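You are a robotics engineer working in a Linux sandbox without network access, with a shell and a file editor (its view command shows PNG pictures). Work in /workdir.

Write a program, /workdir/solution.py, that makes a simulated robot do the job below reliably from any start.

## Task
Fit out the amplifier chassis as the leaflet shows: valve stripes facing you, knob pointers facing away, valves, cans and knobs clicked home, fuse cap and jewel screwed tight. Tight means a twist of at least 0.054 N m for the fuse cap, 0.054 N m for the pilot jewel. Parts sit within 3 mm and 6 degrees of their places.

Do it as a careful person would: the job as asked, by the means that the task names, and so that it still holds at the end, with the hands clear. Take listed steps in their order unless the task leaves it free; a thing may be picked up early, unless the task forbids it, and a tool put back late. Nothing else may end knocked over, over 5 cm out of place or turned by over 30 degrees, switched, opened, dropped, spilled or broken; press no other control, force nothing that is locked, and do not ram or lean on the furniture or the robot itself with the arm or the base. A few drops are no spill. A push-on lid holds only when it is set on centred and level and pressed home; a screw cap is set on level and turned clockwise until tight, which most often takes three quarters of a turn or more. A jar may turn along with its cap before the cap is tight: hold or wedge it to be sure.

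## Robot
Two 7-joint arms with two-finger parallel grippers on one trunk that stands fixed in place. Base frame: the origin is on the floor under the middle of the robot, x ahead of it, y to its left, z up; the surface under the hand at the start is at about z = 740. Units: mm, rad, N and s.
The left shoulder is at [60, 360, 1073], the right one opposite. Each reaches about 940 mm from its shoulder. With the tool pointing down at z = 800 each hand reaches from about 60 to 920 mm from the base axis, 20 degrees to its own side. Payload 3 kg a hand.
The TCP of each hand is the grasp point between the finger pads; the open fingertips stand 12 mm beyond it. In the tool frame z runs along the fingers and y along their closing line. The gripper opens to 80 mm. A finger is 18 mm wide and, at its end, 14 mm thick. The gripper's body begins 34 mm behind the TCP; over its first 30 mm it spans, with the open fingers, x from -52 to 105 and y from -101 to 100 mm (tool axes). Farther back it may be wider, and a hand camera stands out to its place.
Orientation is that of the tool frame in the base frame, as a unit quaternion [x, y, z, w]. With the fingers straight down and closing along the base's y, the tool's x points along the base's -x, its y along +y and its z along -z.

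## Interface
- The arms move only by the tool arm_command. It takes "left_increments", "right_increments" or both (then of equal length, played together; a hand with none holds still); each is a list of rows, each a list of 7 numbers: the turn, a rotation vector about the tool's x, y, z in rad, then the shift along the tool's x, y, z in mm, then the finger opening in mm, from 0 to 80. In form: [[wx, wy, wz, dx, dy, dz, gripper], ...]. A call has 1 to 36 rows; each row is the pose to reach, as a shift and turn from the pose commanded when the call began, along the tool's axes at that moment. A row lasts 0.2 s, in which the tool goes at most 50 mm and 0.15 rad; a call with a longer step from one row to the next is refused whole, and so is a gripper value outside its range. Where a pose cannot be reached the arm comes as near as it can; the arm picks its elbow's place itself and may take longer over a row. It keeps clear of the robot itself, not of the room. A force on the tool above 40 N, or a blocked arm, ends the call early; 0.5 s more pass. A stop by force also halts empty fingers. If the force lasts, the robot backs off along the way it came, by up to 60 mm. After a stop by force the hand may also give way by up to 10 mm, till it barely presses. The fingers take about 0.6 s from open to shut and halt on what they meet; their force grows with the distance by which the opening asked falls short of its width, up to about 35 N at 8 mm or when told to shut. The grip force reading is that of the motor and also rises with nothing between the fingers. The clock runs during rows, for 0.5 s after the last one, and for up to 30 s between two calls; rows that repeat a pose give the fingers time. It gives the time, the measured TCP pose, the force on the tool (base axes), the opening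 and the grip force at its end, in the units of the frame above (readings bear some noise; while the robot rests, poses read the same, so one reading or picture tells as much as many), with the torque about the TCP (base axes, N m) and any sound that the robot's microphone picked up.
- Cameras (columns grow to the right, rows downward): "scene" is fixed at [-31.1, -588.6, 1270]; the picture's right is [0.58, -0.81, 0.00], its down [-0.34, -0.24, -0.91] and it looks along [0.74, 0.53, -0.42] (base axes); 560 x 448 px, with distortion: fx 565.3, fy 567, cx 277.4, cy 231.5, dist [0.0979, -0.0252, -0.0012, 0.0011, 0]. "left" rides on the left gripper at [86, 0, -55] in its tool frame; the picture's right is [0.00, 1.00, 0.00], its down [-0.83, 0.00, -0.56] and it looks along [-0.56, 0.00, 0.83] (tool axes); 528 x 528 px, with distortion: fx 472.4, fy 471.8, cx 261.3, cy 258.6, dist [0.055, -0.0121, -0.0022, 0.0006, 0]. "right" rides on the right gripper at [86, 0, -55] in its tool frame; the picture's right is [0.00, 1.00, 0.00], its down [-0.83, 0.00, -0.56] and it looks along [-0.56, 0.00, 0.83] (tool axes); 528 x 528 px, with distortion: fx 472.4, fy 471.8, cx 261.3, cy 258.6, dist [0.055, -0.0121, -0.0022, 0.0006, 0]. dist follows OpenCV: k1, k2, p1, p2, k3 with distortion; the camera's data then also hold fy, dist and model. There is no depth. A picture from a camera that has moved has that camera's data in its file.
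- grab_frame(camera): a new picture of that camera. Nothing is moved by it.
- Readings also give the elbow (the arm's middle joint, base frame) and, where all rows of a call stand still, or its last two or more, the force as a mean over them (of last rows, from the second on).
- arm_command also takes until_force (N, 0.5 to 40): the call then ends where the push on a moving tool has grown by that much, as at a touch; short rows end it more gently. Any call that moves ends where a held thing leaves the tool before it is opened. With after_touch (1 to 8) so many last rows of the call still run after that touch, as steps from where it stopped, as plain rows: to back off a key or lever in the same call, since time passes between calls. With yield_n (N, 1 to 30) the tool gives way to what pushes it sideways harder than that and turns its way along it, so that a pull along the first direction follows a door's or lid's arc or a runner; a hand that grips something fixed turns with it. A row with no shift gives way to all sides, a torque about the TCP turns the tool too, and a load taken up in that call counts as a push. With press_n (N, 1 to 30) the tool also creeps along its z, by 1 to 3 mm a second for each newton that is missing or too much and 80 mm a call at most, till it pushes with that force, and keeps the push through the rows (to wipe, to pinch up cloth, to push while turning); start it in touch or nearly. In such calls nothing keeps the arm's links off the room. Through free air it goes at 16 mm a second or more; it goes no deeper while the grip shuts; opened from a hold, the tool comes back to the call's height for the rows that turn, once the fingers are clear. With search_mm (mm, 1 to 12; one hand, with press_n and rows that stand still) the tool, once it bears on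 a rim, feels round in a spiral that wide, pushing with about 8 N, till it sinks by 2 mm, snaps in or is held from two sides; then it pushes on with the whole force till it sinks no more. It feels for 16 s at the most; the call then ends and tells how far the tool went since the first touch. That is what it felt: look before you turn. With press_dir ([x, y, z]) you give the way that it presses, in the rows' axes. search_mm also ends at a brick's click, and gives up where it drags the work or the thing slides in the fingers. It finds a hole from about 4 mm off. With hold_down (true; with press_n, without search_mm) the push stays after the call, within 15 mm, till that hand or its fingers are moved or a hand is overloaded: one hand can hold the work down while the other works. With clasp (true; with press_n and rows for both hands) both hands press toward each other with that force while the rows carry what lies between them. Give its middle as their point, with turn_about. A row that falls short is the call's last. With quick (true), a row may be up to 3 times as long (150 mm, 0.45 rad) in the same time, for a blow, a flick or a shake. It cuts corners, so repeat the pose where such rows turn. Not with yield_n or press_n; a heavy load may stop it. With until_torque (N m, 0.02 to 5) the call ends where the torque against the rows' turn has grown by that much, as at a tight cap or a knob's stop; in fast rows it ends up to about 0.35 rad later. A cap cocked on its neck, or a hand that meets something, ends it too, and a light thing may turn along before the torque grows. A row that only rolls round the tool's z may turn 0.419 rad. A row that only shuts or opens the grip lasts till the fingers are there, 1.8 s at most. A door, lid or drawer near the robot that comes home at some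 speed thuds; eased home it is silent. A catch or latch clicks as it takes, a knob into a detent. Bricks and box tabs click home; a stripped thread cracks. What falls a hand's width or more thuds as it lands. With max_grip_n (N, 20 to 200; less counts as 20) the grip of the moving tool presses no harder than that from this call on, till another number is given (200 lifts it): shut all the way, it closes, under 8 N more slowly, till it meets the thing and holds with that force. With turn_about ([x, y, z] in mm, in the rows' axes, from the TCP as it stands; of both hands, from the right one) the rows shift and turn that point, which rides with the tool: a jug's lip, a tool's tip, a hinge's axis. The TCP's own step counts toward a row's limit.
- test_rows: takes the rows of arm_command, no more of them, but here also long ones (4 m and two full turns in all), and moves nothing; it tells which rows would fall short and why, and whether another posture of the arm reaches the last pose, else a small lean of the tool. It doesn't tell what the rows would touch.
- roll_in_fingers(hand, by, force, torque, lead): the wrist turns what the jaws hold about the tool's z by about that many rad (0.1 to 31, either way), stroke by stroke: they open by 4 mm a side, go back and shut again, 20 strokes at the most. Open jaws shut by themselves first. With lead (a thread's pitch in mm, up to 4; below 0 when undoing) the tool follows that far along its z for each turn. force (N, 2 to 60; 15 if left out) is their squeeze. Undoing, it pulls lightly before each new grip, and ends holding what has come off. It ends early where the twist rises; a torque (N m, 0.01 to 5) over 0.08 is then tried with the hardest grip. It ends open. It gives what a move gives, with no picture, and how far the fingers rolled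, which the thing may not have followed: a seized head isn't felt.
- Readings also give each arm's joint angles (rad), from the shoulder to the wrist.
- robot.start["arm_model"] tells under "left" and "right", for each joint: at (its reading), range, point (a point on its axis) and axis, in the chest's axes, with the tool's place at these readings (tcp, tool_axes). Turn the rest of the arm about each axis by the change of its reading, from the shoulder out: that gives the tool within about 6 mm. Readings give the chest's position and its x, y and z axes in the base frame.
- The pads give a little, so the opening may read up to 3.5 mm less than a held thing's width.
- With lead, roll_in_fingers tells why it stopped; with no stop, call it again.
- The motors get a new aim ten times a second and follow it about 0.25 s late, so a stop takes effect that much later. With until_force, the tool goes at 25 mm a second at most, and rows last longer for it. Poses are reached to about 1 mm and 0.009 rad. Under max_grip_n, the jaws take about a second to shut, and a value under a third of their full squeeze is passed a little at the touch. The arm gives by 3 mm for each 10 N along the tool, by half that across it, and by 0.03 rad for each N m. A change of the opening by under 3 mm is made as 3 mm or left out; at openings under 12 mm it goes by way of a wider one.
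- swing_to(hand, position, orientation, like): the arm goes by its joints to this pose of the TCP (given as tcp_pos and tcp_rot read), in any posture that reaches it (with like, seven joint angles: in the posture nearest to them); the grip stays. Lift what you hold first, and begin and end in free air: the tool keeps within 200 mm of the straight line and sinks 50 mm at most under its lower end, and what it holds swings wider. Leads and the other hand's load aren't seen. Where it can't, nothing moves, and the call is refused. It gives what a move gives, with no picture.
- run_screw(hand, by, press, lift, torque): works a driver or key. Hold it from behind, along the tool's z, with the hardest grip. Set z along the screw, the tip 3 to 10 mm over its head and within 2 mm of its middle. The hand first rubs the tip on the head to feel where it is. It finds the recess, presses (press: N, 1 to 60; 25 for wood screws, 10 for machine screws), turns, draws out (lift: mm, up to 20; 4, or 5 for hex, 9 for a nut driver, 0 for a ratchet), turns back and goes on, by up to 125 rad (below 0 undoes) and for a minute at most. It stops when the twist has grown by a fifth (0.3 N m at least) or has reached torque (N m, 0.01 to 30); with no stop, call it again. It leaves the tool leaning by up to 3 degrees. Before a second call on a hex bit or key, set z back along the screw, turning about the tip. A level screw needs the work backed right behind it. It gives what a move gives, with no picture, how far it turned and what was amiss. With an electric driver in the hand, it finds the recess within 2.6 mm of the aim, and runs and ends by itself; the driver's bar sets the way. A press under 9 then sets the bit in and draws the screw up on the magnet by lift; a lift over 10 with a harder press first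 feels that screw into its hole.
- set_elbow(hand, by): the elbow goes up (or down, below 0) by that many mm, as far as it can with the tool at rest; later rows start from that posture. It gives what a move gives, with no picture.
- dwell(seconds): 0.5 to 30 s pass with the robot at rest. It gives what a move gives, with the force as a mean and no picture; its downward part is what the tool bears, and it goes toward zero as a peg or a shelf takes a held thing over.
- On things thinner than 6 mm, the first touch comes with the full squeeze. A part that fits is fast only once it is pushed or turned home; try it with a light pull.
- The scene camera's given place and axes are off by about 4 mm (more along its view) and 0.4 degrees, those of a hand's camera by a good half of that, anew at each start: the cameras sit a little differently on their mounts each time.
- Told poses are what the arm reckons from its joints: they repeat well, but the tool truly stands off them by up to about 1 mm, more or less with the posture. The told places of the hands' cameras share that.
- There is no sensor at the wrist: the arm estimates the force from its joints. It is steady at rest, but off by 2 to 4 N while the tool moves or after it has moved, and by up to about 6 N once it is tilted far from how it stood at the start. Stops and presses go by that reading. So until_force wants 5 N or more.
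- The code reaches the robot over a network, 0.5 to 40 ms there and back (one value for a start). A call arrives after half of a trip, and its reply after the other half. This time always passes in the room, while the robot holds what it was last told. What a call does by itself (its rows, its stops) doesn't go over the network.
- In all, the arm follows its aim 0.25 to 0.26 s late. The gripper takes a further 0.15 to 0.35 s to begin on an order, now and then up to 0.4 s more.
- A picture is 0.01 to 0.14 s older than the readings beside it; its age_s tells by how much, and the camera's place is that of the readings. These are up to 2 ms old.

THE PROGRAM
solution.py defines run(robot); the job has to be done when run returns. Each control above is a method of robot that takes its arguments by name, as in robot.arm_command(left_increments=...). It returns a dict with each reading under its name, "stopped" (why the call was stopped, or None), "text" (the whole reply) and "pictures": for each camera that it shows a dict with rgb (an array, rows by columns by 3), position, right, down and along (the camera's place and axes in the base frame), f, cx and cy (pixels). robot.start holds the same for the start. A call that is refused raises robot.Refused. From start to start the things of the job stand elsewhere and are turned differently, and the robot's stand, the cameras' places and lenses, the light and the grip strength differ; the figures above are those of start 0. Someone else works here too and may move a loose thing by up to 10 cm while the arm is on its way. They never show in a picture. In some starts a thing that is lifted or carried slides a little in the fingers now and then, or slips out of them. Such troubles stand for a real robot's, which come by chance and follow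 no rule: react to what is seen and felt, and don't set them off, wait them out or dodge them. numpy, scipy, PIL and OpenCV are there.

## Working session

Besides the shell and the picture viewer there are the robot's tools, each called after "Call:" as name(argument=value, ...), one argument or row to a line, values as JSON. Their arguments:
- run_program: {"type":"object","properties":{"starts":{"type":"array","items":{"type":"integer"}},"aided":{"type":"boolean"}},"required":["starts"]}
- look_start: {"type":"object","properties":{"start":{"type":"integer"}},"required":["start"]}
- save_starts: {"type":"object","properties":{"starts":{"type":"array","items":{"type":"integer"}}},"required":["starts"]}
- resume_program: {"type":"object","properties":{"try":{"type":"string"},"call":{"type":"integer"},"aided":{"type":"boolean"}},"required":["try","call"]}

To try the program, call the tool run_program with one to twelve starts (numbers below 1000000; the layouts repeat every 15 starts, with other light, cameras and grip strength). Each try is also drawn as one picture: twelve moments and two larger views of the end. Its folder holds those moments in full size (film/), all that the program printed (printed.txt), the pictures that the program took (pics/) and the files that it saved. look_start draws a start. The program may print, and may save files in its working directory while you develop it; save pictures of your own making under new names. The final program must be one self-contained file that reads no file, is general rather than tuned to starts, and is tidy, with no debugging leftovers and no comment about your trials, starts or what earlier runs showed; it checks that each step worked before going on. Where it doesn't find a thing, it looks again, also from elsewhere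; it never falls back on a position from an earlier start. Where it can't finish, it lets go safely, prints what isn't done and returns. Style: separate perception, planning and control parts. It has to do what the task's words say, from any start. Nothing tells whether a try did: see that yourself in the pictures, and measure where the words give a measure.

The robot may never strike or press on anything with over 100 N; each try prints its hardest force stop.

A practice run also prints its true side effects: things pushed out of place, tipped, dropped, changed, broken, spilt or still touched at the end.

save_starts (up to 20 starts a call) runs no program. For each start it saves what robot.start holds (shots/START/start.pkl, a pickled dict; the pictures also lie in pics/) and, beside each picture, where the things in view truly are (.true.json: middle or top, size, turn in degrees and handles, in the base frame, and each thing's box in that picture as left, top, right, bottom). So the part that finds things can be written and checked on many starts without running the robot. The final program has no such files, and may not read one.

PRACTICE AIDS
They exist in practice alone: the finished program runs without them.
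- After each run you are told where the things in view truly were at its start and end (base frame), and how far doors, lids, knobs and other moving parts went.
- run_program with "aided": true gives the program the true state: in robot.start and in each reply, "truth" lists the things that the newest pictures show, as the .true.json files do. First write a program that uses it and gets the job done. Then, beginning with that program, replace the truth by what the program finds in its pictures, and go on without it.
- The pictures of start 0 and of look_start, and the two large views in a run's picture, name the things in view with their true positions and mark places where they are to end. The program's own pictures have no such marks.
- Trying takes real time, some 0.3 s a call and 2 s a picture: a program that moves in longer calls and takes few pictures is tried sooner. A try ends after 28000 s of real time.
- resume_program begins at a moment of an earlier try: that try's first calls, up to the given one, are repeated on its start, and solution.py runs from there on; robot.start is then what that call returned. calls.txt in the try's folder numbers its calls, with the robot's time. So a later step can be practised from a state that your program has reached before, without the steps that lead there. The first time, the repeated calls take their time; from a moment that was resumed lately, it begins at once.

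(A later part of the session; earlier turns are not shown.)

```bash
cd /workdir/dev/src; cat 00_head.py 10_geometry.py 20_model.py 30_view.py
```

```text
"""Fits out the valve amplifier chassis in the order of its leaflet.

The hand cameras are calibrated on the chassis, the loose parts are found by
fitting their shapes to the pictures, and each part is brought into a grip from
above (by passing it from hand to hand, or by standing it up) before it is
pressed or screwed home.  Lengths are in mm, angles in degrees unless they are
joint angles, and a pose is a 4 x 4 matrix; most functions also take stacks.
"""
import itertools
from dataclasses import dataclass, field
from functools import cache, cached_property

import cv2
import numpy as np
from scipy import ndimage
from scipy.optimize import least_squares
from scipy.spatial.transform import Rotation


# =============================================================================
# Geometry
# =============================================================================

X, Y, Z = np.eye(3)


def length(vectors):
    return np.linalg.norm(vectors, axis=-1)


def unit(vectors):
    vectors = np.asarray(vectors, float)
    return vectors / np.maximum(length(vectors), 1e-9)[..., None]


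def wrap(degrees):
    return (degrees + 180) % 360 - 180


def angle_between(a, b):
    return np.degrees(np.arccos(np.clip(np.sum(unit(a) * unit(b), -1), -1, 1)))


def grid(*values):
    """Every combination of the values, as one flat array for each argument."""
    return [g.ravel().astype(float) for g in np.meshgrid(*values, indexing="ij")]


def rotation(vectors):
    """Rotation matrices of rotation vectors (rad)."""
    vectors = np.array(vectors, float)
    return Rotation.from_rotvec(vectors.reshape(-1, 3)).as_matrix().reshape(vectors.shape + (3,))


def rotation_vector(poses):
    """Rotation vectors (rad) of poses or rotation matrices."""
    matrices = np.array(poses[..., :3, :3])
    return Rotation.from_matrix(matrices.reshape(-1, 3, 3)).as_rotvec().reshape(matrices.shape[:-1])


def frame(axes, origin):
    axes, origin = np.asarray(axes, float), np.asarray(origin, float)
    pose = np.zeros(np.broadcast_shapes(axes.shape[:-2], origin.shape[:-1]) + (4, 4))
    pose[..., :3, :3], pose[..., :3, 3], pose[..., 3, 3] = axes, origin, 1
    return pose


def frame_along(z_axis, x_hint, origin):
    """The pose with this z axis whose x axis is nearest to the hint."""
    z_axis, x_hint = np.broadcast_arrays(unit(z_axis), x_hint)
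    y_axis = unit(np.cross(z_axis, x_hint + np.array([1e-6, 2e-6, 0])))
    return frame(np.stack([np.cross(y_axis, z_axis), y_axis, z_axis], -1), origin)


def shift(x=0.0, y=0.0, z=0.0):
    return frame(np.eye(3), np.stack(np.broadcast_arrays(x, y, z), -1))


def turn(axis, degrees):
    return frame(rotation(np.radians(degrees)[..., None] * axis), np.zeros(3))


def nudge(six):
    """The pose of a shift (first three numbers) and a turn (last three, degrees)."""
    six = np.asarray(six, float)
    return frame(rotation(np.radians(six[..., 3:])), six[..., :3])


def inverse(pose):
    axes = np.swapaxes(pose[..., :3, :3], -1, -2)
    return frame(axes, -(axes @ pose[..., :3, 3:])[..., 0])


def apply(pose, points):
    """Points (n x 3, or a single one) carried by a pose or by each of a stack."""
    points = np.asarray(points)
    if points.ndim == 1:
        return pose[..., :3, :3] @ points + pose[..., :3, 3]
    return points @ np.swapaxes(pose[..., :3, :3], -1, -2) + pose[..., None, :3, 3]


def origin(pose):
    return pose[..., :3, 3]


def axis(pose):
    return pose[..., :3, 2]


def heading(pose):
    return np.degrees(np.arctan2(pose[..., 1, 0], pose[..., 0, 0]))


def gap(a, b):
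    """How far two poses lie apart: distance and angle."""
    step = inverse(a) @ b
    return length(origin(step)), np.degrees(length(rotation_vector(step)))


def blend(a, b, fractions):
    """Poses on the straight way from a to b."""
    step, fractions = inverse(a) @ b, np.asarray(fractions)[..., None]
    return a @ frame(rotation(fractions * rotation_vector(step)), fractions * origin(step))


class Solid:
    """A box, or a cylinder along its z axis, given by the pose of its middle and its half sizes."""

    def __init__(self, pose, half, cylinder=False):
        self.pose, self.half, self.cylinder = pose, np.array(half, float), cylinder
        self.back = inverse(pose)
        self.bounds = origin(pose) + np.outer([-1, 1], abs(pose[:3, :3]) @ self.half)

    @classmethod
    def box(cls, low, high):
        low, high = np.array(low, float), np.array(high, float)
        return cls(shift(*(low + high) / 2), abs(high - low) / 2)

    @classmethod
    def rod(cls, radius, bottom, top, x=0.0, y=0.0):
        return cls(shift(x, y, (bottom + top) / 2), (radius, radius, (top - bottom) / 2), True)

    def at(self, pose):
        return Solid(pose @ self.pose, self.half, self.cylinder)

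    def distance(self, points):
        """Signed distance of points from the surface."""
        local = abs(points @ self.back[:3, :3].T + self.back[:3, 3])
        if self.cylinder:
            over = [np.hypot(local[..., 0], local[..., 1]) - self.half[0], local[..., 2] - self.half[2]]
        else:
            over = [local[..., i] - self.half[i] for i in range(3)]
        return np.sqrt(sum(np.maximum(o, 0) ** 2 for o in over)) + np.minimum(np.maximum.reduce(over), 0)

    def blocks(self, eye, points):
        """Which points the solid hides from an eye."""
        start = apply(self.back, eye)
        way = points @ self.back[:3, :3].T + self.back[:3, 3] - start + 1e-9
        enter, leave = np.zeros(way.shape[:-1]), np.ones(way.shape[:-1])
        for i in (2,) if self.cylinder else (0, 1, 2):
            a, b = (-self.half[i] - start[i]) / way[..., i], (self.half[i] - start[i]) / way[..., i]
            enter, leave = np.maximum(enter, np.minimum(a, b)), np.minimum(leave, np.maximum(a, b))
        if self.cylinder:
            square = np.sum(way[..., :2] ** 2, -1)
            middle = -(way[..., :2] @ start[:2]) / square
            root = np.sqrt(np.maximum(middle ** 2 - (start[:2] @ start[:2] - self.half[0] ** 2) / square, 0))
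            enter, leave = np.maximum(enter, middle - root), np.minimum(leave, middle + root)
        return enter < leave

    def surface(self, spacing):
        """Points spread over the surface."""
        ticks = [np.linspace(-h, h, int(np.ceil(2 * h / spacing)) + 1) for h in self.half]
        if self.cylinder:
            count = max(int(2 * np.pi * self.half[0] / spacing), 8)
            angles, heights = grid(np.arange(count) * 2 * np.pi / count, ticks[2])
            points = np.c_[self.half[0] * np.cos(angles), self.half[0] * np.sin(angles), heights]
            points = np.r_[points, [Z * self.half[2], -Z * self.half[2]]]
        else:
            points = np.stack(grid(*ticks), -1)
            points = points[np.any(abs(points) > self.half - 1e-6, axis=1)]
        return apply(self.pose, points)


def bunched(points, size=24):
    """Points sorted into bunches of neighbours (bunches x size x 3)."""
    if len(points) <= size:
        return np.resize(points, (1, size, 3))
    points = points[np.argsort(points[:, np.ptp(points, axis=0).argmax()])]
    half = size * ((len(points) + size - 1) // size // 2)
    return np.r_[bunched(points[:half]), bunched(points[half:])]


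def nearby(solids, middles, halves):
    """Each solid that may reach into some of a stack of boxes, and the indices of those boxes."""
    bounds = np.reshape([solid.bounds for solid in solids], (-1, 2, 3, 1))
    near = np.all((bounds[:, 0] < (middles + halves).T) & (bounds[:, 1] > (middles - halves).T), 1)
    return [(solids[i], np.flatnonzero(near[i])) for i in np.flatnonzero(near.any(1))]


def cloud_clearance(clouds, solids, reach):
    """For each of some small clouds of points, its least distance (up to reach) from the solids."""
    least, low, high = np.full(len(clouds), float(reach)), clouds.min(1), clouds.max(1)
    for solid, near in nearby(solids, (low + high) / 2, (high - low) / 2 + reach):
        least[near] = np.minimum(least[near], solid.distance(clouds[near]).min(1))
    return least


def clearance(poses, bunches, solids, reach=40.0):
    """For each pose, the least distance (up to reach) of the bunched points that it carries from the solids."""
    if len(poses) > 600:
        return np.concatenate([clearance(some, bunches, solids, reach) for some in np.array_split(poses, len(poses) // 300)])
    middles, points = bunches.mean(1), bunches.reshape(-1, 3).T.copy()
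    radii, low, high = length(bunches - middles[:, None]).max(1), points.min(1), points.max(1)
    least = np.full(len(poses), float(reach))
    for solid, near in nearby(solids, apply(poses, (low + high) / 2), abs(poses[:, :3, :3]) @ (high - low) / 2 + reach):
        rough = solid.distance(apply(poses[near], middles))
        pose, bunch = np.nonzero(rough - radii < np.minimum(least[near], (rough + radii).min(1))[:, None])
        if len(pose):
            np.minimum.at(least, near[pose], solid.distance(apply(poses[near[pose]], bunches[bunch])).min(1))
    return least


# =============================================================================
# The hand, the chassis and the parts
# =============================================================================

PAD_MIDDLE = 3.0        # along the tool's z, from the TCP
WIDE_OPEN = 80.0
FLIP = turn(X, 180)
CAMERA = frame_along((-0.562, 0, 0.827), Y, (86, 0, -55))
HAND_BODY = [
    Solid.box((-20, -102, -105), (20, 102, -34)),
    Solid.box((-52, -16, -76), (-30, 16, -40)),
    Solid(shift(93, 0, -63) @ turn(Y, -34), (13, 13, 13)),
    Solid(shift(53, 0, -79) @ turn(Y, -23), (32, 5, 5)),
    Solid.box((-24, -96, -150), (24, 96, -105)),
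    Solid.rod(45, -260, -112),
]
HAND_POINTS = np.concatenate([bunched(s.surface(12 if i < 4 else 30)) for i, s in enumerate(HAND_BODY)])


def fingers(opening):
    """The solids of both fingers, in the tool frame."""
    half = opening / 2
    steps = ((9, 0, 15, -7, 12), (10, 8, 21, -17, -7), (11, 6, 27, -34, -17))
    return [Solid.box((-x, side * (half + inner), top), (x, side * (half + outer), tip))
            for side in (-1, 1) for x, inner, outer, top, tip in steps]


# The chassis frame has its origin in the middle of the deck; x points away from the user, y to the left.
MAT_LEVEL, TABLE_LEVEL = -53.0, -65.0
TABLE_HEIGHT = 740.0
SOCKET_TOP, DECK_PRINT = 14.0, -1.2
POWER_SOCKETS = [(62, 84), (62, 28), (62, -28), (62, -84)]
PREAMP_SOCKETS = [(-10, 140), (-10, 60)]
RECTIFIER_SOCKET = (-10, -56)
SOCKETS = POWER_SOCKETS + PREAMP_SOCKETS + [RECTIFIER_SOCKET]
SHAFTS = [(-72, 155), (-72, 97), (-72, 39), (-72, -19)]
FUSE_HOLDER, LAMP = (-10, -150), (-72, -150)
RINGS = [(114, 255), (42, 255), (-30, 255), (-102, 255), (42, 327), (-30, 327), (-102, 327)]
FUSE_STAND = (31, -245)
TABLE_EDGE = -203.0
TABLE = Solid.box((TABLE_EDGE, -1500, -110), (600, 1500, TABLE_LEVEL))
MAT = Solid.box((-172, -380, TABLE_LEVEL), (358, 380, MAT_LEVEL))
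CHASSIS = [Solid.box((-102, -195, MAT_LEVEL), (98, 195, DECK_PRINT))] + [
    Solid.box((x0, side * y0, 0), (x1, side * y1, top))
    for side in (-1, 1) for x0, x1, y0, y1, top in ((46, 77, 123, 187, 65), (32, 92, 130, 180, 58))]
LEAFLET = Solid(shift(156, 0, MAT_LEVEL) @ turn(Y, 27) @ shift(40, 0, 150), (40, 209, 152))
STANDS = [Solid.rod(17.5, MAT_LEVEL, -37, *ring) for ring in RINGS] + [Solid.rod(8, MAT_LEVEL, -41, *FUSE_STAND)]
FITTINGS = ([Solid.rod(17, 0, SOCKET_TOP, *socket) for socket in SOCKETS]
            + [Solid.rod(3, 0, 14, *shaft) for shaft in SHAFTS]
            + [Solid.rod(10, 0, 18, *FUSE_HOLDER), Solid.rod(10, 0, 16, *LAMP)])
FIXTURES = [TABLE, MAT, LEAFLET, *CHASSIS, *STANDS, *FITTINGS]
SUPPORTS = [TABLE, MAT, CHASSIS[0]]


def ground_level(points):
    """The height of the table, the mat or the deck under some points."""
    levels = [np.where(np.all(abs(points - origin(s.pose))[..., :2] < s.half[:2], -1), origin(s.pose)[2] + s.half[2], TABLE_LEVEL)
              for s in SUPPORTS]
    return np.max(levels, 0)


@dataclass(eq=False)
class Kind:
    """The shape of a part: turned round its z axis, with its bottom at the origin and its mark on +x."""
    name: str
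    length: float
    width: float
    body: list          # solids that it takes up
    opaque: list        # solids that hide its own edges
    sides: list         # (radius, height, radius, height, weight) of the lines of its outline
    rims: list          # (radius, height, weight, style) of its circular edges
    paint: list         # (radius, lowest, highest, colour, radius of the outline, weight) of its coloured bands
    crown: float        # the height at which it is held from above
    waists: tuple       # the heights at which it may be held from the side
    family: str = "small"

    def __post_init__(self):
        self.points = bunched(np.concatenate([solid.surface(6) for solid in self.body]))
        self.middle = Z * self.length / 2
        self.profile = np.array([(s.half[0], origin(s.pose)[2] + height) for s in self.body
                                 for height in np.linspace(-s.half[2], s.half[2], int(s.half[2] / 2.5) + 2)])

    def lowest_line(self, poses):
        """Points along the underside of the part."""
        down = unit(axis(poses) * axis(poses)[..., 2:] - Z)
        return (origin(poses)[..., None, :] + self.profile[:, 1:] * axis(poses)[..., None, :]
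                + self.profile[:, :1] * down[..., None, :])


STEP, BRIGHT_LINE, DARK_LINE = 0, 1, -1
BASE_RADIUS, BASE_BOTTOM, BASE_TOP = 15.82, 14.9, 33.6


def valve(name, size, glass, colour):
    shoulder, mica = size - 11.1, glass - 1.8
    return Kind(
        name, size, 2 * max(glass, BASE_RADIUS),
        body=[Solid.rod(10, 0, BASE_BOTTOM), Solid.rod(BASE_RADIUS, BASE_BOTTOM, BASE_TOP),
              Solid.rod(glass, BASE_TOP, size - 6), Solid.rod(glass - 5, size - 6, size)],
        opaque=[Solid.rod(BASE_RADIUS - 0.4, BASE_BOTTOM + 0.3, BASE_TOP - 0.3), Solid.rod(7, 45, size - 17),
                Solid.rod(mica - 1, 45.5, 46.5), Solid.rod(mica - 1, size - 18, size - 17), Solid.rod(8, 3, BASE_BOTTOM),
                Solid.rod(glass - 2, shoulder + 0.5, size - 5), Solid.rod(glass - 0.4, shoulder + 0.2, shoulder + 1)],
        sides=[(BASE_RADIUS, BASE_BOTTOM, BASE_RADIUS, BASE_TOP, 2.0), (glass, 40, glass, shoulder, 0.4),
               (glass - 0.2, shoulder, glass - 3.4, size - 4.5, 0.4), (glass - 3.4, size - 4.5, 6, size - 1, 0.4)],
        rims=[(BASE_RADIUS, BASE_BOTTOM, 1.5, STEP), (BASE_RADIUS, BASE_TOP, 0.8, STEP), (glass, shoulder, 0.8, STEP),
              (mica, 46.5, 0.8, BRIGHT_LINE), (mica, size - 17.3, 0.8, BRIGHT_LINE)],
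        paint=[(BASE_RADIUS, BASE_BOTTOM, BASE_TOP, colour, BASE_RADIUS, 2.0), (glass - 3, 46, size - 3, "grey", glass, 1.0),
               (6, 2, 11, "grey", 10, 0.0)],
        crown=size - (19 if size > 80 else 15), waists=(24, 18, 31, *np.arange(38.0, size - 10, 7)), family="valve")


def drum(name, size, radius, colour, crown, waists, chamfer=0.0, rims=(), family="small"):
    top = size - chamfer
    return Kind(name, size, 2 * radius, body=[Solid.rod(radius, 0, size)],
                opaque=[Solid.rod(radius - 0.3, 0.2, top - 0.2), Solid.rod(radius - chamfer - 0.3, 0.2, size - 0.2)],
                sides=[(radius, 0, radius, top, 1.0)],
                rims=[(radius, 0, 1.0, STEP), (radius - 0.7 * chamfer, size, 1.0, STEP), *rims],
                paint=[(radius, 0, size, colour, radius, 1.0)], crown=crown, waists=waists, family=family)


POWER = valve("power valve", 106.0, 16.4, "dark")
RECTIFIER = valve("rectifier valve", 90.0, 16.4, "orange")
PREAMP = valve("preamp valve", 78.0, 14.35, "red")
CAN = drum("screening can", 84.6, 20.55, "grey", 68.0, (14, 7, 24, 34, 42.5, 51, 61, 71, 78), 0.3,
           [(20.55, 82.3, 0.8, DARK_LINE), (18.45, 0, 1.0, STEP), (6.8, 84.6, 1.5, STEP)], family="can")
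KNOB = drum("pointer knob", 18.0, 11.15, "bright", 13.0, (9, 12, 6), 1.0, [(11.15, 14.0, 0.6, DARK_LINE)])
CAP = drum("fuse cap", 25.0, 10.15, "dark", 23.0, (12.5, 17), 0.8, [(10.15, 21.0, 0.6, DARK_LINE)])
FUSE = drum("mains fuse", 32.0, 3.0, "grey", 30.0, (16, 26), 0.0, [(3.0, 6.0, 2.0, STEP), (3.0, 26.0, 2.0, STEP)], family="fuse")
JEWEL = Kind("pilot jewel", 20.0, 19.7, body=[Solid.rod(9.9, 0, 12), Solid.rod(8, 12, 20)],
             opaque=[Solid.rod(9.5, 0.2, 11.6), Solid.rod(7, 11, 16), Solid.rod(3.6, 16, 19.8)],
             sides=[(9.85, 0, 9.85, 12, 1.0), (8.9, 12, 7.5, 16.3, 1.0), (7.5, 16.3, 3.8, 20, 1.0)],
             rims=[(9.85, 0, 0.7, STEP), (8.9, 12, 1.0, STEP), (3.8, 20, 0.5, STEP)],
             paint=[(8, 12, 19, "red", 8.5, 1.0), (9.8, 0, 12, "grey", 9.8, 0.3)], crown=12.0, waists=(7, 10))
KINDS = [POWER, RECTIFIER, PREAMP, CAN, FUSE, JEWEL, CAP, KNOB]


MARKED = (POWER, RECTIFIER, PREAMP, KNOB)


CLICKED, DROPPED, SCREWED = "clicked", "dropped", "screwed"


@dataclass(eq=False)
class Seat:
    """Where a part is to end, and how it gets home."""
    kind: Kind
    pose: np.ndarray
    fastening: str
    entry: float        # how far above its end the part first meets the chassis
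    catch: float        # how far above its end it comes to rest, at most, once it has found its way in
    play: float         # how far off centre it still finds its way in

    def __str__(self):
        return f"{self.kind.name} at ({origin(self.pose)[0]:.0f}, {origin(self.pose)[1]:.0f})"


FACING_USER = turn(Z, 180)
THREAD_PITCH = 1.5
VALVES = [(POWER, POWER_SOCKETS), (RECTIFIER, [RECTIFIER_SOCKET]), (PREAMP, PREAMP_SOCKETS)]
SEATS = ([Seat(kind, shift(x, y) @ FACING_USER, CLICKED, 14, 12.3, 1.3) for kind, sockets in VALVES for x, y in sockets]
         + [Seat(CAN, shift(x, y), CLICKED, 78, 12, 1.3) for x, y in PREAMP_SOCKETS]
         + [Seat(FUSE, shift(*FUSE_HOLDER, -1), DROPPED, 19, 10, 0.7), Seat(JEWEL, shift(*LAMP, 3), SCREWED, 13, 6, 1.2),
            Seat(CAP, shift(*FUSE_HOLDER, 10.5), SCREWED, 21, 6, 1.2)]
         + [Seat(KNOB, shift(x, y, 1), CLICKED, 13, 10, 1.2) for x, y in SHAFTS])

# =============================================================================
# Perception: pictures and the chassis
# =============================================================================

def lookup(image, pixels):
    """Bilinear samples of an image at pixels (any shape by 2)."""
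    flat = np.nan_to_num(pixels.reshape(-1, 2)).astype(np.float32)
    padded = np.pad(flat, ((0, -len(flat) % 512 + 512), (0, 0))).reshape(-1, 512, 2)
    values = cv2.remap(image, padded, None, cv2.INTER_LINEAR, borderMode=cv2.BORDER_REPLICATE)
    return values.reshape((-1,) + image.shape[2:])[:len(flat)].reshape(pixels.shape[:-1] + image.shape[2:])


def blur(image, sigma):
    return cv2.GaussianBlur(image, (0, 0), sigma)


class View:
    """A picture, the pose of the hand that took it, and the solids that may hide things in it."""

    def __init__(self, picture, tool, mount, hands=(), fixed=(), mat_tone=None):
        self.rgb = picture["rgb"].astype(np.float32)
        self.grey = np.log(self.rgb.mean(2) + 8)
        self.focal = np.array([picture["f"], picture["fy"]], float)
        self.centre = np.array([picture["cx"], picture["cy"]], float)
        self.lens = np.array(picture["dist"], float)
        self.tool, self.mount, self.hands, self.fixed = tool, mount, list(hands), list(fixed)
        self.smoothed, self.mat_tone = {}, mat_tone

    def smooth(self, sigma):
        sigma = round(sigma * 2) / 2
        if sigma not in self.smoothed:
            self.smoothed[sigma] = blur(self.rgb, sigma)
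        return self.smoothed[sigma]

    @property
    def pose(self):
        return self.tool @ self.mount

    @property
    def eye(self):
        return origin(self.pose)

    def project(self, points, pose=None):
        pose = self.pose if pose is None else pose
        local = (points - origin(pose)) @ pose[:3, :3]
        x, y = np.clip(np.moveaxis(local[..., :2] / np.maximum(local[..., 2:], 1e-3), -1, 0), -1, 1)
        k1, k2, p1, p2, k3 = self.lens
        r2 = x * x + y * y
        radial = 1 + r2 * (k1 + r2 * (k2 + r2 * k3))
        bent = [x * radial + 2 * p1 * x * y + p2 * (r2 + 2 * x * x), y * radial + p1 * (r2 + 2 * y * y) + 2 * p2 * x * y]
        return np.stack(bent, -1) * self.focal + self.centre

    def shows(self, points, others=()):
        """Which points lie inside the picture and behind none of the solids."""
        pixels = self.project(points)
        shown = np.all((pixels > 3) & (pixels < np.array(self.grey.shape[::-1]) - 4), -1)
        for solid in [*self.hands, *self.fixed, *others]:
            shown &= ~solid.blocks(self.eye, points)
        return shown

    def covered_by(self, solids, grow=0):
        """A mask of the pixels on which the solids lie."""
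        mask = np.zeros(self.grey.shape, np.uint8)
        for solid in solids:
            points = solid.surface(max(solid.half.max() / 10, 4))
            points = points[(points - self.eye) @ axis(self.pose) > 15]
            if len(points) > 2:
                cv2.fillConvexPoly(mask, cv2.convexHull(np.round(self.project(points)).astype(np.int32)), 1)
        return cv2.dilate(mask, np.ones((2 * grow + 1,) * 2)) > 0

    @cached_property
    def tones(self):
        """For each pixel: log brightness, red against green, and green against blue."""
        red, green, blue = np.moveaxis(np.log(self.smooth(1.0) + 4), 2, 0)
        return np.stack([(red + green + blue) / 3, red - green, green - blue], 2)

    def plan_view(self, image, pose, half, step):
        """The image as it lies on a square of a pose's xy plane: rows along x, columns along y."""
        ticks = np.arange(-half, half + step / 2, step)
        points = apply(pose, np.stack(grid(ticks, ticks, [0]), -1)).reshape(len(ticks), len(ticks), 3)
        return lookup(image, self.project(points)), ticks, points


def circle(radius, degrees):
    angles = np.radians(degrees)
    return radius * np.stack([np.cos(angles), np.sin(angles), 0 * angles], -1)


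@dataclass
class Landmark:
    """A ring of dots on the chassis: the pin holes of a socket or the dial round a shaft."""
    centre: np.ndarray
    dots: np.ndarray
    dot_radius: float
    sign: int

    def response(self, patch, step):
        """How well the ring fits round each pixel of a plan view of the grey image."""
        size = self.dot_radius / step
        spots = self.sign * (blur(patch, 0.6 * size) - blur(patch, 1.4 * size))
        each = np.sort([ndimage.shift(spots, -dot[:2] / step, order=1) for dot in self.dots], 0)
        return each.mean(0), each[1]


PIN_HOLES = circle(8.75, np.arange(22.5, 360, 45))
DIAL_DOTS = circle(15.0, np.arange(-135, 136, 33.75))
LANDMARKS = ([Landmark(np.array([x, y, SOCKET_TOP]), PIN_HOLES, 1.6, -1) for x, y in SOCKETS]
             + [Landmark(np.array([x, y, DECK_PRINT]), DIAL_DOTS, 1.0, 1) for x, y in SHAFTS])


def find_chassis(view, around):
    """The rough pose of the chassis from the pattern of its sockets, or None."""
    step, socket = 1.0, LANDMARKS[0]
    plane = shift(around[0], around[1], TABLE_HEIGHT - TABLE_LEVEL + SOCKET_TOP)
    patch, ticks, points = view.plan_view(view.grey, plane, 300, step)
    holes = blur(patch, 7 / step) - blur(patch, 2.5 / step)
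    pins = blur(patch, 1.4 * socket.dot_radius / step) - blur(patch, 0.6 * socket.dot_radius / step)
    ring = np.mean([ndimage.shift(pins, dot[:2] / step, order=1) for dot in circle(8.75, np.arange(0, 360, 15))], 0)
    likely = np.clip(np.minimum(holes / 0.25, ring / 0.025), 0, 1) * view.shows(points)
    likely = blur(cv2.dilate(likely.astype(np.float32), np.ones((5, 5))), 1.0)
    best_score, best = 0, None
    for yaw in np.arange(-24, 24.1, 1.0):
        spots = apply(turn(Z, yaw), np.c_[SOCKETS, np.zeros(len(SOCKETS))])
        score = sum(np.roll(likely, -np.round(spot[:2] / step).astype(int), (0, 1)) for spot in spots)
        if score.max() > best_score:
            row, column = np.unravel_index(score.argmax(), score.shape)
            best_score, best = score.max(), plane @ shift(ticks[row], ticks[column], -SOCKET_TOP) @ turn(Z, yaw)
    return best if best_score > 4.2 else None


def sight_landmarks(view, chassis, search, others=()):
    """Landmarks seen within some mm of where they are expected: chassis points and their pixels."""
    step, found = 0.33, []
    for mark in LANDMARKS:
        place = chassis @ shift(*mark.centre)
        if view.shows(apply(place, mark.dots * 1.15), others).sum() < len(mark.dots):
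            continue
        patch, ticks, _ = view.plan_view(view.grey, place, length(mark.dots[0]) + search + 4, step)
        mean, weakest = mark.response(patch, step)
        inside = np.maximum.outer(abs(ticks), abs(ticks)) <= search
        peak = np.array(np.unravel_index(np.argmax(np.where(inside, mean + weakest, -np.inf)), mean.shape))
        peak += np.array(np.unravel_index(mean[peak[0] - 1:peak[0] + 2, peak[1] - 1:peak[1] + 2].argmax(), (3, 3))) - 1
        if weakest[tuple(peak)] < max(0.02, 0.35 * mean[tuple(peak)]):
            continue
        lines = (mean[peak[0] - 1:peak[0] + 2, peak[1]], mean[peak[0], peak[1] - 1:peak[1] + 2])
        fine = [np.clip((a - c) / (2 * min(a - 2 * b + c, -1e-9)), -1, 1) for a, b, c in lines]
        found.append(np.r_[mark.centre, view.project(apply(place, np.r_[ticks[peak] + np.array(fine) * step, 0]))])
    found = np.reshape(found, (-1, 5))
    return found[:, :3], found[:, 3:]


def calibrate(views, chassis):
    """The camera's true place on the hand, and the chassis as this arm reckons it."""
    sightings = [(view, *sight_landmarks(view, chassis, 7)) for view in views]
    sightings = [s for s in sightings if len(s[1]) >= 4]
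    if len(sightings) < 3:
        return None

    def unpack(x):
        return CAMERA @ nudge(x[:6]), chassis @ nudge([*x[6:9], 0, 0, x[9]])

    def misfit(x):
        mount, placed = unpack(x)
        errors = [view.project(apply(placed, points), view.tool @ mount) - pixels for view, points, pixels in sightings]
        return np.r_[np.concatenate(errors).ravel(), x[:3] / 2.5, x[3:6] / 0.25]

    fit = least_squares(misfit, np.zeros(10), loss="soft_l1")
    return unpack(fit.x) if np.median(abs(fit.fun)) < 1.0 else None
```

```bash
cd /workdir/dev/src; cat 32_fit.py 36_marks.py 38_scene.py
```

```text
# =============================================================================
# Perception: fitting the shape of a part to pictures
# =============================================================================

def contour(kind, eye):
    """Edges of a part as seen from a point in its frame: points, tangents, weights and styles."""
    bearing, distance = np.degrees(np.arctan2(eye[1], eye[0])), np.hypot(eye[0], eye[1]) + 1e-6
    pieces = []
    for r0, s0, r1, s1, weight in kind.sides:
        count = max(int(np.hypot(r1 - r0, s1 - s0) / 2.2), 2)
        along = (np.arange(count) + 0.7) / (count + 0.4)
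        radii, heights = r0 + along * (r1 - r0), s0 + along * (s1 - s0)
        cosine = (radii + (r0 - r1) / (s1 - s0) * (heights - eye[2])) / distance
        for side in (-1, 1):
            outward = circle(1, bearing + side * np.degrees(np.arccos(np.clip(cosine, -1, 1))))
            pieces.append((outward * radii[:, None] + Z * heights[:, None], unit(outward * (r1 - r0) + Z * (s1 - s0)),
                           weight * (abs(cosine) < 1), np.full(count, STEP)))
    for radius, height, weight, style in kind.rims:
        angles = np.linspace(-180, 180, max(int(radius * 2.6), 16), endpoint=False)
        near = abs(angles) < 80 if style else np.ones(len(angles))
        pieces.append((circle(radius, bearing + angles) + Z * height, circle(1, bearing + angles + 90),
                       weight * near, np.full(len(angles), style)))
    points, tangents, weights, styles = (np.concatenate(column) for column in zip(*pieces))
    weights = weights * length(np.cross(tangents, unit(points - eye)))
    keep = weights > 0.1
    for solid in kind.opaque:
        keep &= ~solid.blocks(eye, points)
    return points[keep], tangents[keep], weights[keep], styles[keep]


class EdgeMatch:
    """For each edge point of a part, the contrast in one view along a line across it."""

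    def __init__(self, kind, pose, view, span, grain, others):
        points, tangents, weights, styles = contour(kind, apply(inverse(pose), view.eye))
        shown = view.shows(apply(pose, points), others)
        self.view, self.points, self.expected = view, points[shown], weights[shown]
        self.scale = view.focal[0] / length(apply(pose, kind.middle) - view.eye)
        world = apply(pose, self.points)
        self.pixels = view.project(world)
        along = unit(view.project(world + tangents[shown] @ pose[:3, :3].T * 0.3) - self.pixels)
        self.normals = along[:, ::-1] * [1, -1]
        width, reach = float(np.clip(grain * self.scale, 0.7, 3.0)), max(span * self.scale, 1.6)
        self.offsets = np.linspace(-reach, reach, 2 * int(np.clip(2 * reach / width, 6, 24)) + 1)
        self.contrast = self.measure(along, styles[shown], width)
        self.strength = self.contrast / (self.contrast + 0.12)
        self.found, self.weights = self.nearest_edges()

    def measure(self, along, styles, width):
        image = self.view.smooth(width * 0.8)
        centres = self.pixels[:, None] + self.offsets[:, None] * self.normals[:, None]

        def colours(across):
            spots = centres + across * self.normals[:, None]
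            return (lookup(image, spots + along[:, None] * 0.6 * self.scale)
                    + lookup(image, spots - along[:, None] * 0.6 * self.scale)) / 2

        before, after = colours(-width), colours(width)
        level = (before + after).mean(-1) / 2 + 25
        hues = [np.diff(np.log(side + 12), axis=-1) * [1.7, 1.0] for side in (before, after)]
        contrast = np.hypot((after - before).mean(-1) / level, length(hues[1] - hues[0]))
        if styles.any():
            flank = max(1.6, 1.1 * self.scale)
            middle, sign = colours(0).mean(-1), styles[:, None]
            rise = [sign * (middle - colours(side * flank).mean(-1)) for side in (-1, 1)]
            line = np.maximum(0.7 * np.minimum(*rise) + 0.3 * np.maximum(*rise), 0) * 1.6 / level
            contrast = np.where(sign != 0, line, contrast)
        return contrast

    def nearest_edges(self):
        """For each point the offset (pixels) of the likeliest edge, and how much it counts."""
        contrast, offsets = self.contrast, self.offsets
        peak = (contrast[:, 1:-1] >= contrast[:, :-2]) & (contrast[:, 1:-1] > contrast[:, 2:])
        merit = peak * self.strength[:, 1:-1] * np.exp(-1.2 * (offsets[1:-1] / offsets[-1]) ** 2)
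        rows, best = np.arange(len(merit)), merit.argmax(1) + 1
        a, b, c = (contrast[rows, best + i] for i in (-1, 0, 1))
        fine = np.clip((a - c) / (2 * np.minimum(a - 2 * b + c, -1e-9)), -1, 1)
        weights = self.expected * self.strength[rows, best] * (merit.max(1, initial=0) > 0)
        return offsets[best] + fine * (offsets[1] - offsets[0]), weights

    def moved(self, poses):
        """How far (pixels) the edge points lie along their lines, for a pose or a stack."""
        return np.sum((self.view.project(apply(poses, self.points)) - self.pixels) * self.normals, -1)

    def misfit(self, poses):
        """Distances (mm) of the edge points from their edges."""
        return (self.moved(poses) - self.found) / self.scale

    def votes(self, shifts):
        """How much edge the points meet when they move along their lines by rows of pixels."""
        ridges = self.strength - 0.6 * ndimage.uniform_filter1d(self.strength, 9, axis=1)
        columns = np.clip(np.round((shifts - self.offsets[0]) / (self.offsets[1] - self.offsets[0])), 0, len(self.offsets) - 1)
        return ridges[np.arange(len(ridges)), columns.astype(int)] @ self.expected


def match_edges(kind, pose, views, span, grain, others):
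    matches = [EdgeMatch(kind, pose, view, span, grain, others) for view in views]
    return [match for match in matches if len(match.points) > 5]


def search_edges(kind, pose, views, about, ranges, others=()):
    """The pose, among those on a grid of shifts and turns in a frame, that meets the most edges."""
    steps = np.stack(grid(*ranges), -1)
    used = np.flatnonzero(np.ptp(steps, axis=0) > 0)
    probes = about @ nudge(np.eye(6)[used] * 0.1) @ inverse(about) @ pose
    matches = match_edges(kind, pose, views, 1.4 * abs(steps[:, :3]).max(), 0.9, others)
    if not matches:
        return pose
    votes = sum(match.votes(steps[:, used] @ match.moved(probes) / 0.1) for match in matches)
    votes = votes * (1 - 0.04 * np.sum((steps[:, used] / abs(steps[:, used]).max(0)) ** 2, 1))
    return about @ nudge(steps[votes.argmax()]) @ inverse(about) @ pose


def near_to(pose, kind, spread, tilt):
    """A prior: the part's middle lies within spread (mm, for x, y, z) and its axis within tilt of a pose."""
    def misfit(poses):
        moved = (apply(poses, kind.middle) - apply(pose, kind.middle)) / spread
        return np.concatenate([moved, (axis(poses) - axis(pose)) / np.radians(tilt)], -1)
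    return misfit


def fit_edges(kind, pose, views, prior, spans=(2.5, 1.4, 0.8), others=()):
    """The pose that lays a part's edges on those of the views, and how well they agree (0 to 1)."""
    centre = shift(*kind.middle)
    probes = centre @ nudge(np.r_[np.zeros((1, 6)), np.eye(6)[:5] * 0.05]) @ inverse(centre)
    for span in spans:
        matches = match_edges(kind, pose, views, span, span / 5, others)
        if not matches:
            return pose, 0.0
        tolerance = np.concatenate([np.full(len(m.points), max(span / 3.5, 0.5 / m.scale)) for m in matches])
        weights = np.concatenate([m.weights for m in matches])
        for _ in range(4):
            errors = np.concatenate([m.misfit(pose @ probes) for m in matches], 1) / tolerance
            trust = weights / (1 + errors[0] ** 2) ** 2
            errors = np.c_[errors * np.sqrt(trust / 3), prior(pose @ probes)]
            slopes = (errors[1:] - errors[0]).T / 0.05
            step = np.linalg.solve(slopes.T @ slopes + 1e-3 * np.eye(5), -slopes.T @ errors[0])
            pose = pose @ centre @ nudge([*step, 0]) @ inverse(centre)
    agreement = sum(m.weights @ np.exp(-(m.misfit(pose) / max(0.6, 0.9 / m.scale)) ** 2) for m in matches)
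    return pose, agreement / sum(m.expected.sum() for m in matches)


def held_at(grip):
    """The point of a part's axis that lies between the pads, in the part's frame."""
    return apply(inverse(grip), Z * PAD_MIDDLE) * Z


def between_pads(kind, tool, grip):
    """A prior: the part lies near a grip, square to the pads and midway between them."""
    loose, station = near_to(tool @ grip, kind, 4.0, 8.0), held_at(grip)

    def misfit(poses):
        local = inverse(tool) @ poses
        return np.c_[loose(poses), apply(local, station)[:, 1] / 0.3, axis(local)[:, 1] / np.radians(0.8)]
    return misfit


def fit_in_hand(kind, tool, grip, view, reach=6.0):
    """The grip in which a view shows a held part, within some mm of the expected one, and the agreement.

    A view tells the distance of a short piece poorly: that is kept as expected, unless the part has clearly moved."""
    shifts, swings = np.linspace(-reach, reach, 13), np.linspace(-1, 1, 11) * reach * 1.5
    pose = search_edges(kind, tool @ grip, [view], tool @ shift(z=PAD_MIDDLE), (shifts, [0], shifts, [0], swings, [0]))
    square = between_pads(kind, tool, inverse(tool) @ pose)
    pose, agreement = fit_edges(kind, pose, [view], square, (2.0, 1.2, 0.7))
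    edges = contour(kind, apply(inverse(pose), view.eye))[0]
    edges = edges[view.shows(apply(pose, edges))]
    if len(edges) < 6:
        return grip, 0.0
    sight, station = unit(apply(pose, edges.mean(0)) - view.eye), held_at(grip)
    moved = apply(pose, station) - apply(tool @ grip, station)
    seen_within, expected_within = 0.5 if np.ptp(edges[:, 2]) > 50 else 2.0, 0.8 + length(np.cross(moved, sight))
    pose = shift(*-sight * (moved @ sight) / (1 + (expected_within / seen_within) ** 2)) @ pose
    depth = apply(pose, station) @ sight

    def prior(poses):
        return np.c_[square(poses), (apply(poses, station) @ sight - depth) / 0.1]

    return inverse(tool) @ fit_edges(kind, pose, [view], prior, (1.0, 0.6))[0], agreement


def track(kind, pose, view, others=()):
    """The pose of a part in a new view, a few mm at most from the expected one, and the agreement."""
    shifts = np.linspace(-3, 3, 13)
    about = frame(view.pose[:3, :3], apply(pose, kind.middle))
    pose = search_edges(kind, pose, [view], about, (shifts, shifts, [0], [0], [0], [0]), others)
    return fit_edges(kind, pose, [view], near_to(pose, kind, 1.0, 1.5), (1.6, 1.0, 0.6), others)


# =============================================================================
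# Perception: stripes, pointers and what else lies on the table
# =============================================================================

AZIMUTHS = np.arange(360.0)
STRIPE_RADIUS = 16.2


def bump_middle(profile, peak, half_width):
    """The middle of the bump that a profile over AZIMUTHS has round an index."""
    near = np.arange(-half_width, half_width + 1)
    bump = profile[(peak + near) % len(profile)]
    bump = np.maximum(bump - (bump.max() + max(bump[0], bump[-1])) / 2, 0) + 1e-9
    return peak + (near @ bump) / bump.sum()


def find_stripe(pose, view):
    """The azimuth of a valve's stripe (or None), how squarely it is seen, and which azimuths were examined.

    The stripe is told from a glint by its two sharp edges."""
    heights = np.linspace(BASE_BOTTOM + 3.5, BASE_TOP - 3.5, 9)
    points = apply(pose, (circle(STRIPE_RADIUS, AZIMUTHS) + heights[:, None, None] * Z).reshape(-1, 3)).reshape(9, -1, 3)
    sight = unit(apply(inverse(pose), view.eye) - circle(STRIPE_RADIUS, AZIMUTHS) - Z * heights[4])
    across = np.hypot(sight[:, 0], sight[:, 1])
    facing = np.sum(sight * circle(1, AZIMUTHS), 1) / across * (across > 0.25)
    shown = view.shows(points) & (facing > 0.15)
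    examined = ndimage.minimum_filter1d((shown.sum(0) >= 4).astype(int), 25, mode="wrap") * (facing > 0.4) > 0
    white = np.log(lookup(view.rgb[..., 2], view.project(points)) + 12)
    shown = ndimage.minimum_filter1d(shown.astype(int), 5, axis=1, mode="wrap")
    rise = np.sum((np.roll(white, -2, 1) - np.roll(white, 2, 1)) * shown, 0) / np.maximum(shown.sum(0), 1)
    sharp = rise - (np.roll(rise, 4) + np.roll(rise, -4)) / 2
    opens, shuts = (ndimage.maximum_filter1d(np.minimum(sign * rise, sign * sharp), 3, mode="wrap") for sign in (1, -1))
    merit = np.minimum(np.roll(opens, 6), np.roll(shuts, -6)) * examined
    peak = int(round(bump_middle(merit, merit.argmax(), 5))) % len(AZIMUTHS)
    LOG.append((merit.max(), peak, facing[peak]))  #D
    if merit.max() < 0.24:
        return None, 0.0, examined
    return wrap((bump_middle(rise, peak - 6, 5) + bump_middle(-rise, peak + 6, 5)) / 2), facing[peak], examined


def find_pointer(pose, view):
    """The azimuth of a knob's pointer (or None), how squarely it is seen, and which azimuths were examined."""
    radii = np.linspace(3.5, 9.0, 8)
    points = apply(pose, (circle(1, AZIMUTHS) * radii[:, None, None] + Z * KNOB.length).reshape(-1, 3)).reshape(8, -1, 3)
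    facing = axis(pose) @ unit(view.eye - points[0, 0])
    shown = view.shows(points) & (facing > 0.3)
    examined = shown.sum(0) >= 4
    if not examined.any():
        return None, 0.0, examined
    grey = lookup(view.grey, view.project(points))
    dark = np.sum((np.median(grey[shown]) - grey) * shown, 0) / np.maximum(shown.sum(0), 1) * examined
    merit = dark - np.maximum(np.roll(dark, 20), np.roll(dark, -20))
    LOG.append((merit.max(), merit.argmax(), facing))  #D
    if merit.max() < 0.2:
        return None, 0.0, examined
    return wrap(bump_middle(dark, merit.argmax(), 20)), facing, examined
LOG=[]  #D


PLAN_STEP, PLAN_CORNER, PLAN_SHAPE = 2.0, np.array([TABLE_EDGE, -640.0]), (270, 640)


class Footprint:
    """An obstacle given by its outline on the plan of the table, and one height for all of it."""

    def __init__(self, mask, top):
        self.field = (depth_inside(~mask) - depth_inside(mask)).astype(np.float32)
        outline = PLAN_CORNER + PLAN_STEP * np.argwhere(mask)
        self.top, self.bounds = top, np.array([[*outline.min(0) - 3, TABLE_LEVEL], [*outline.max(0) + 3, top]])

    def distance(self, points):
        beside = lookup(self.field, ((points[..., :2] - PLAN_CORNER) / PLAN_STEP)[..., ::-1]) - PLAN_STEP / 2
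        above = points[..., 2] - self.top
        return np.hypot(np.maximum(beside, 0), np.maximum(above, 0)) + np.minimum(np.maximum(beside, above), 0)


def depth_inside(mask):
    return PLAN_STEP * cv2.distanceTransform(mask.astype(np.uint8), cv2.DIST_L2, cv2.DIST_MASK_PRECISE)


class Clutter:
    """Whatever hides the table or the mat and is not a known part; the wider a thing, the taller it is taken to be."""

    HEIGHTS = ((2.5, 9), (5.5, 15), (12, 19), (24, 55))     # half a width, and the height that goes with it

    def __init__(self):
        cells = np.stack(grid(*map(np.arange, PLAN_SHAPE), [0]), -1).reshape(*PLAN_SHAPE, 3) * PLAN_STEP + [*PLAN_CORNER, 0]
        self.levels = ground_level(cells)
        self.points = cells + (self.levels[..., None] + 7) * Z
        self.by_mat = MAT.distance(self.points) < 20
        self.in_light = (CHASSIS[0].distance(self.points) > 24) & (self.points[..., 0] > TABLE_EDGE + 20)
        self.taken, self.footprints = np.zeros(PLAN_SHAPE, bool), []

    def update(self, colours, parts):
        """Renews the places that the views show: each is taken unless one of the steepest views sees the ground there."""
        steep, bare = [], []
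        for colour in colours:
            pixels = colour.view.project(self.points)
            steep.append(lookup((~colour.known).astype(np.float32), pixels) * unit(colour.view.eye - self.points)[..., 2])
            wood, mat = (lookup(blur(like / (like + 0.03), 1.0), pixels) for like in (colour.wood, colour.mat))
            bare.append(wood + mat * self.by_mat > 0.5)
        steepest = np.max(steep, 0)
        taken = ~np.any(np.array(bare) & (steep > steepest - 0.15), 0) & self.in_light
        self.taken = np.where(steepest > 0.7, taken, self.taken)
        for part in parts:
            self.taken[self.taken] = np.min([solid.distance(self.points[self.taken] + 4 * Z) for solid in part.solids()], 0) > 0
        labels = ndimage.label(ndimage.binary_fill_holes(ndimage.binary_closing(self.taken)))[0]
        depth = depth_inside((labels > 0) & (np.bincount(labels.ravel())[labels] > 40))
        cores = [((depth > radius) & (self.levels == level), radius, level + height)
                 for level in (TABLE_LEVEL, MAT_LEVEL) for radius, height in self.HEIGHTS]
        self.footprints = [Footprint(depth_inside(~core) <= radius, top) for core, radius, top in cores if core.any()]


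# =============================================================================
# Perception: what is known of the bench
# =============================================================================

@dataclass(eq=False)
class Part:
    """A part at a pose or, while it is held, at a grip (its pose in the tool frame)."""
    kind: Kind
    pose: np.ndarray
    grip: np.ndarray = None
    marked: bool = False        # whether its mark has been seen; if not, +x is where it most likely is
    unseen: np.ndarray = field(default_factory=lambda: np.ones(len(AZIMUTHS), bool))

    def solids(self, pose=None):
        return [solid.at(self.pose if pose is None else pose) for solid in self.kind.body]

    @property
    def middle(self):
        return apply(self.pose, self.kind.middle)

    def roll(self, degrees):
        self.pose = self.pose @ turn(Z, degrees)
        self.grip = None if self.grip is None else self.grip @ turn(Z, degrees)
        self.unseen = np.roll(self.unseen, -int(round(degrees)))

    def read_mark(self, views):
        """Turns the part's frame to its mark if the views show it, and tells whether they do."""
        if self.kind not in MARKED:
            return False
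        found = [(find_pointer if self.kind is KNOB else find_stripe)(self.pose, view) for view in views]
        azimuth, squarely, _ = max(found, key=lambda f: f[1])
        examined = np.any([f[2] for f in found], 0)
        if azimuth is not None:
            self.marked, self.unseen = True, abs(wrap(AZIMUTHS - azimuth)) < 20
            self.roll(azimuth)
            return True
        self.unseen &= ~examined
        if not self.unseen.any():
            self.marked, self.unseen = False, ~examined
        if not self.marked and self.unseen.any() and not self.unseen.all():
            depth = ndimage.distance_transform_edt(np.tile(self.unseen, 3))[len(AZIMUTHS):-len(AZIMUTHS)]
            self.roll(AZIMUTHS[depth.argmax()])
        return False


class Scene:
    """The loose parts, the fitted ones and the clutter."""

    BEYOND = [Solid.box((362, -1500, -110), (600, 1500, 400))] + [
        Solid.box((TABLE_EDGE, side * 600, -110), (600, side * 1500, 20)) for side in (-1, 1)]

    def __init__(self):
        self.loose, self.fitted, self.clutter = [], {}, Clutter()

    def installed(self):
        return [solid for part in self.fitted.values() for solid in part.solids()]

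    def obstacles(self, *without):
        loose = [solid for part in self.loose if part not in without for solid in part.solids()]
        return FIXTURES + self.BEYOND + self.clutter.footprints + self.installed() + loose

    def around(self, seat):
        """The obstacles to a hand at a seat: all but what the part goes on to."""
        return [solid for solid in self.obstacles() if length(solid.bounds.mean(0)[:2] - origin(seat.pose)[:2]) > 1]

    def outstanding(self, kind):
        return sum(seat.kind is kind and seat not in self.fitted for seat in SEATS)

    def missing(self):
        """How many parts are neither fitted nor known to lie somewhere."""
        return len(SEATS) - len(self.fitted) - len(self.loose)

    def update(self, views, survey=False):
        """Takes in what the views show: finds anew the parts that they cover and keeps the rest."""
        def covered(part):
            spine = apply(part.pose, np.linspace(0.1, 0.9, 5)[:, None] * Z * part.kind.length) + Z * part.kind.width / 3
            return survey or max(view.shows(spine).mean() for view in views) > 0.9

        expected = [part for part in self.loose if covered(part)]
        kept = [part for part in self.loose if part not in expected]
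        colours = [Colours(view) for view in views]
        for colour in colours:
            colour.explain([solid for part in kept for solid in part.solids()] + self.installed())
        counts = {kind: self.outstanding(kind) for kind in KINDS}
        sightings = find_parts(colours, counts, expected, survey)
        fresh = [Part(sighting.kind, sighting.pose) for sighting in sightings]
        fresh = [part for part in fresh if covered(part) and all(overlap(part, other) < 11 for other in kept)]
        for kind in KINDS:
            surplus = sum(part.kind is kind for part in fresh + kept) - counts[kind]
            for _ in range(surplus):
                newcomers = [p for p in fresh if p.kind is kind]
                kept.remove(min((p for p in kept if p.kind is kind), key=lambda p: min(length(p.middle - n.middle) for n in newcomers)))
        self.loose = kept + fresh
        self.clutter.update(colours, self.loose)
        return fresh
```

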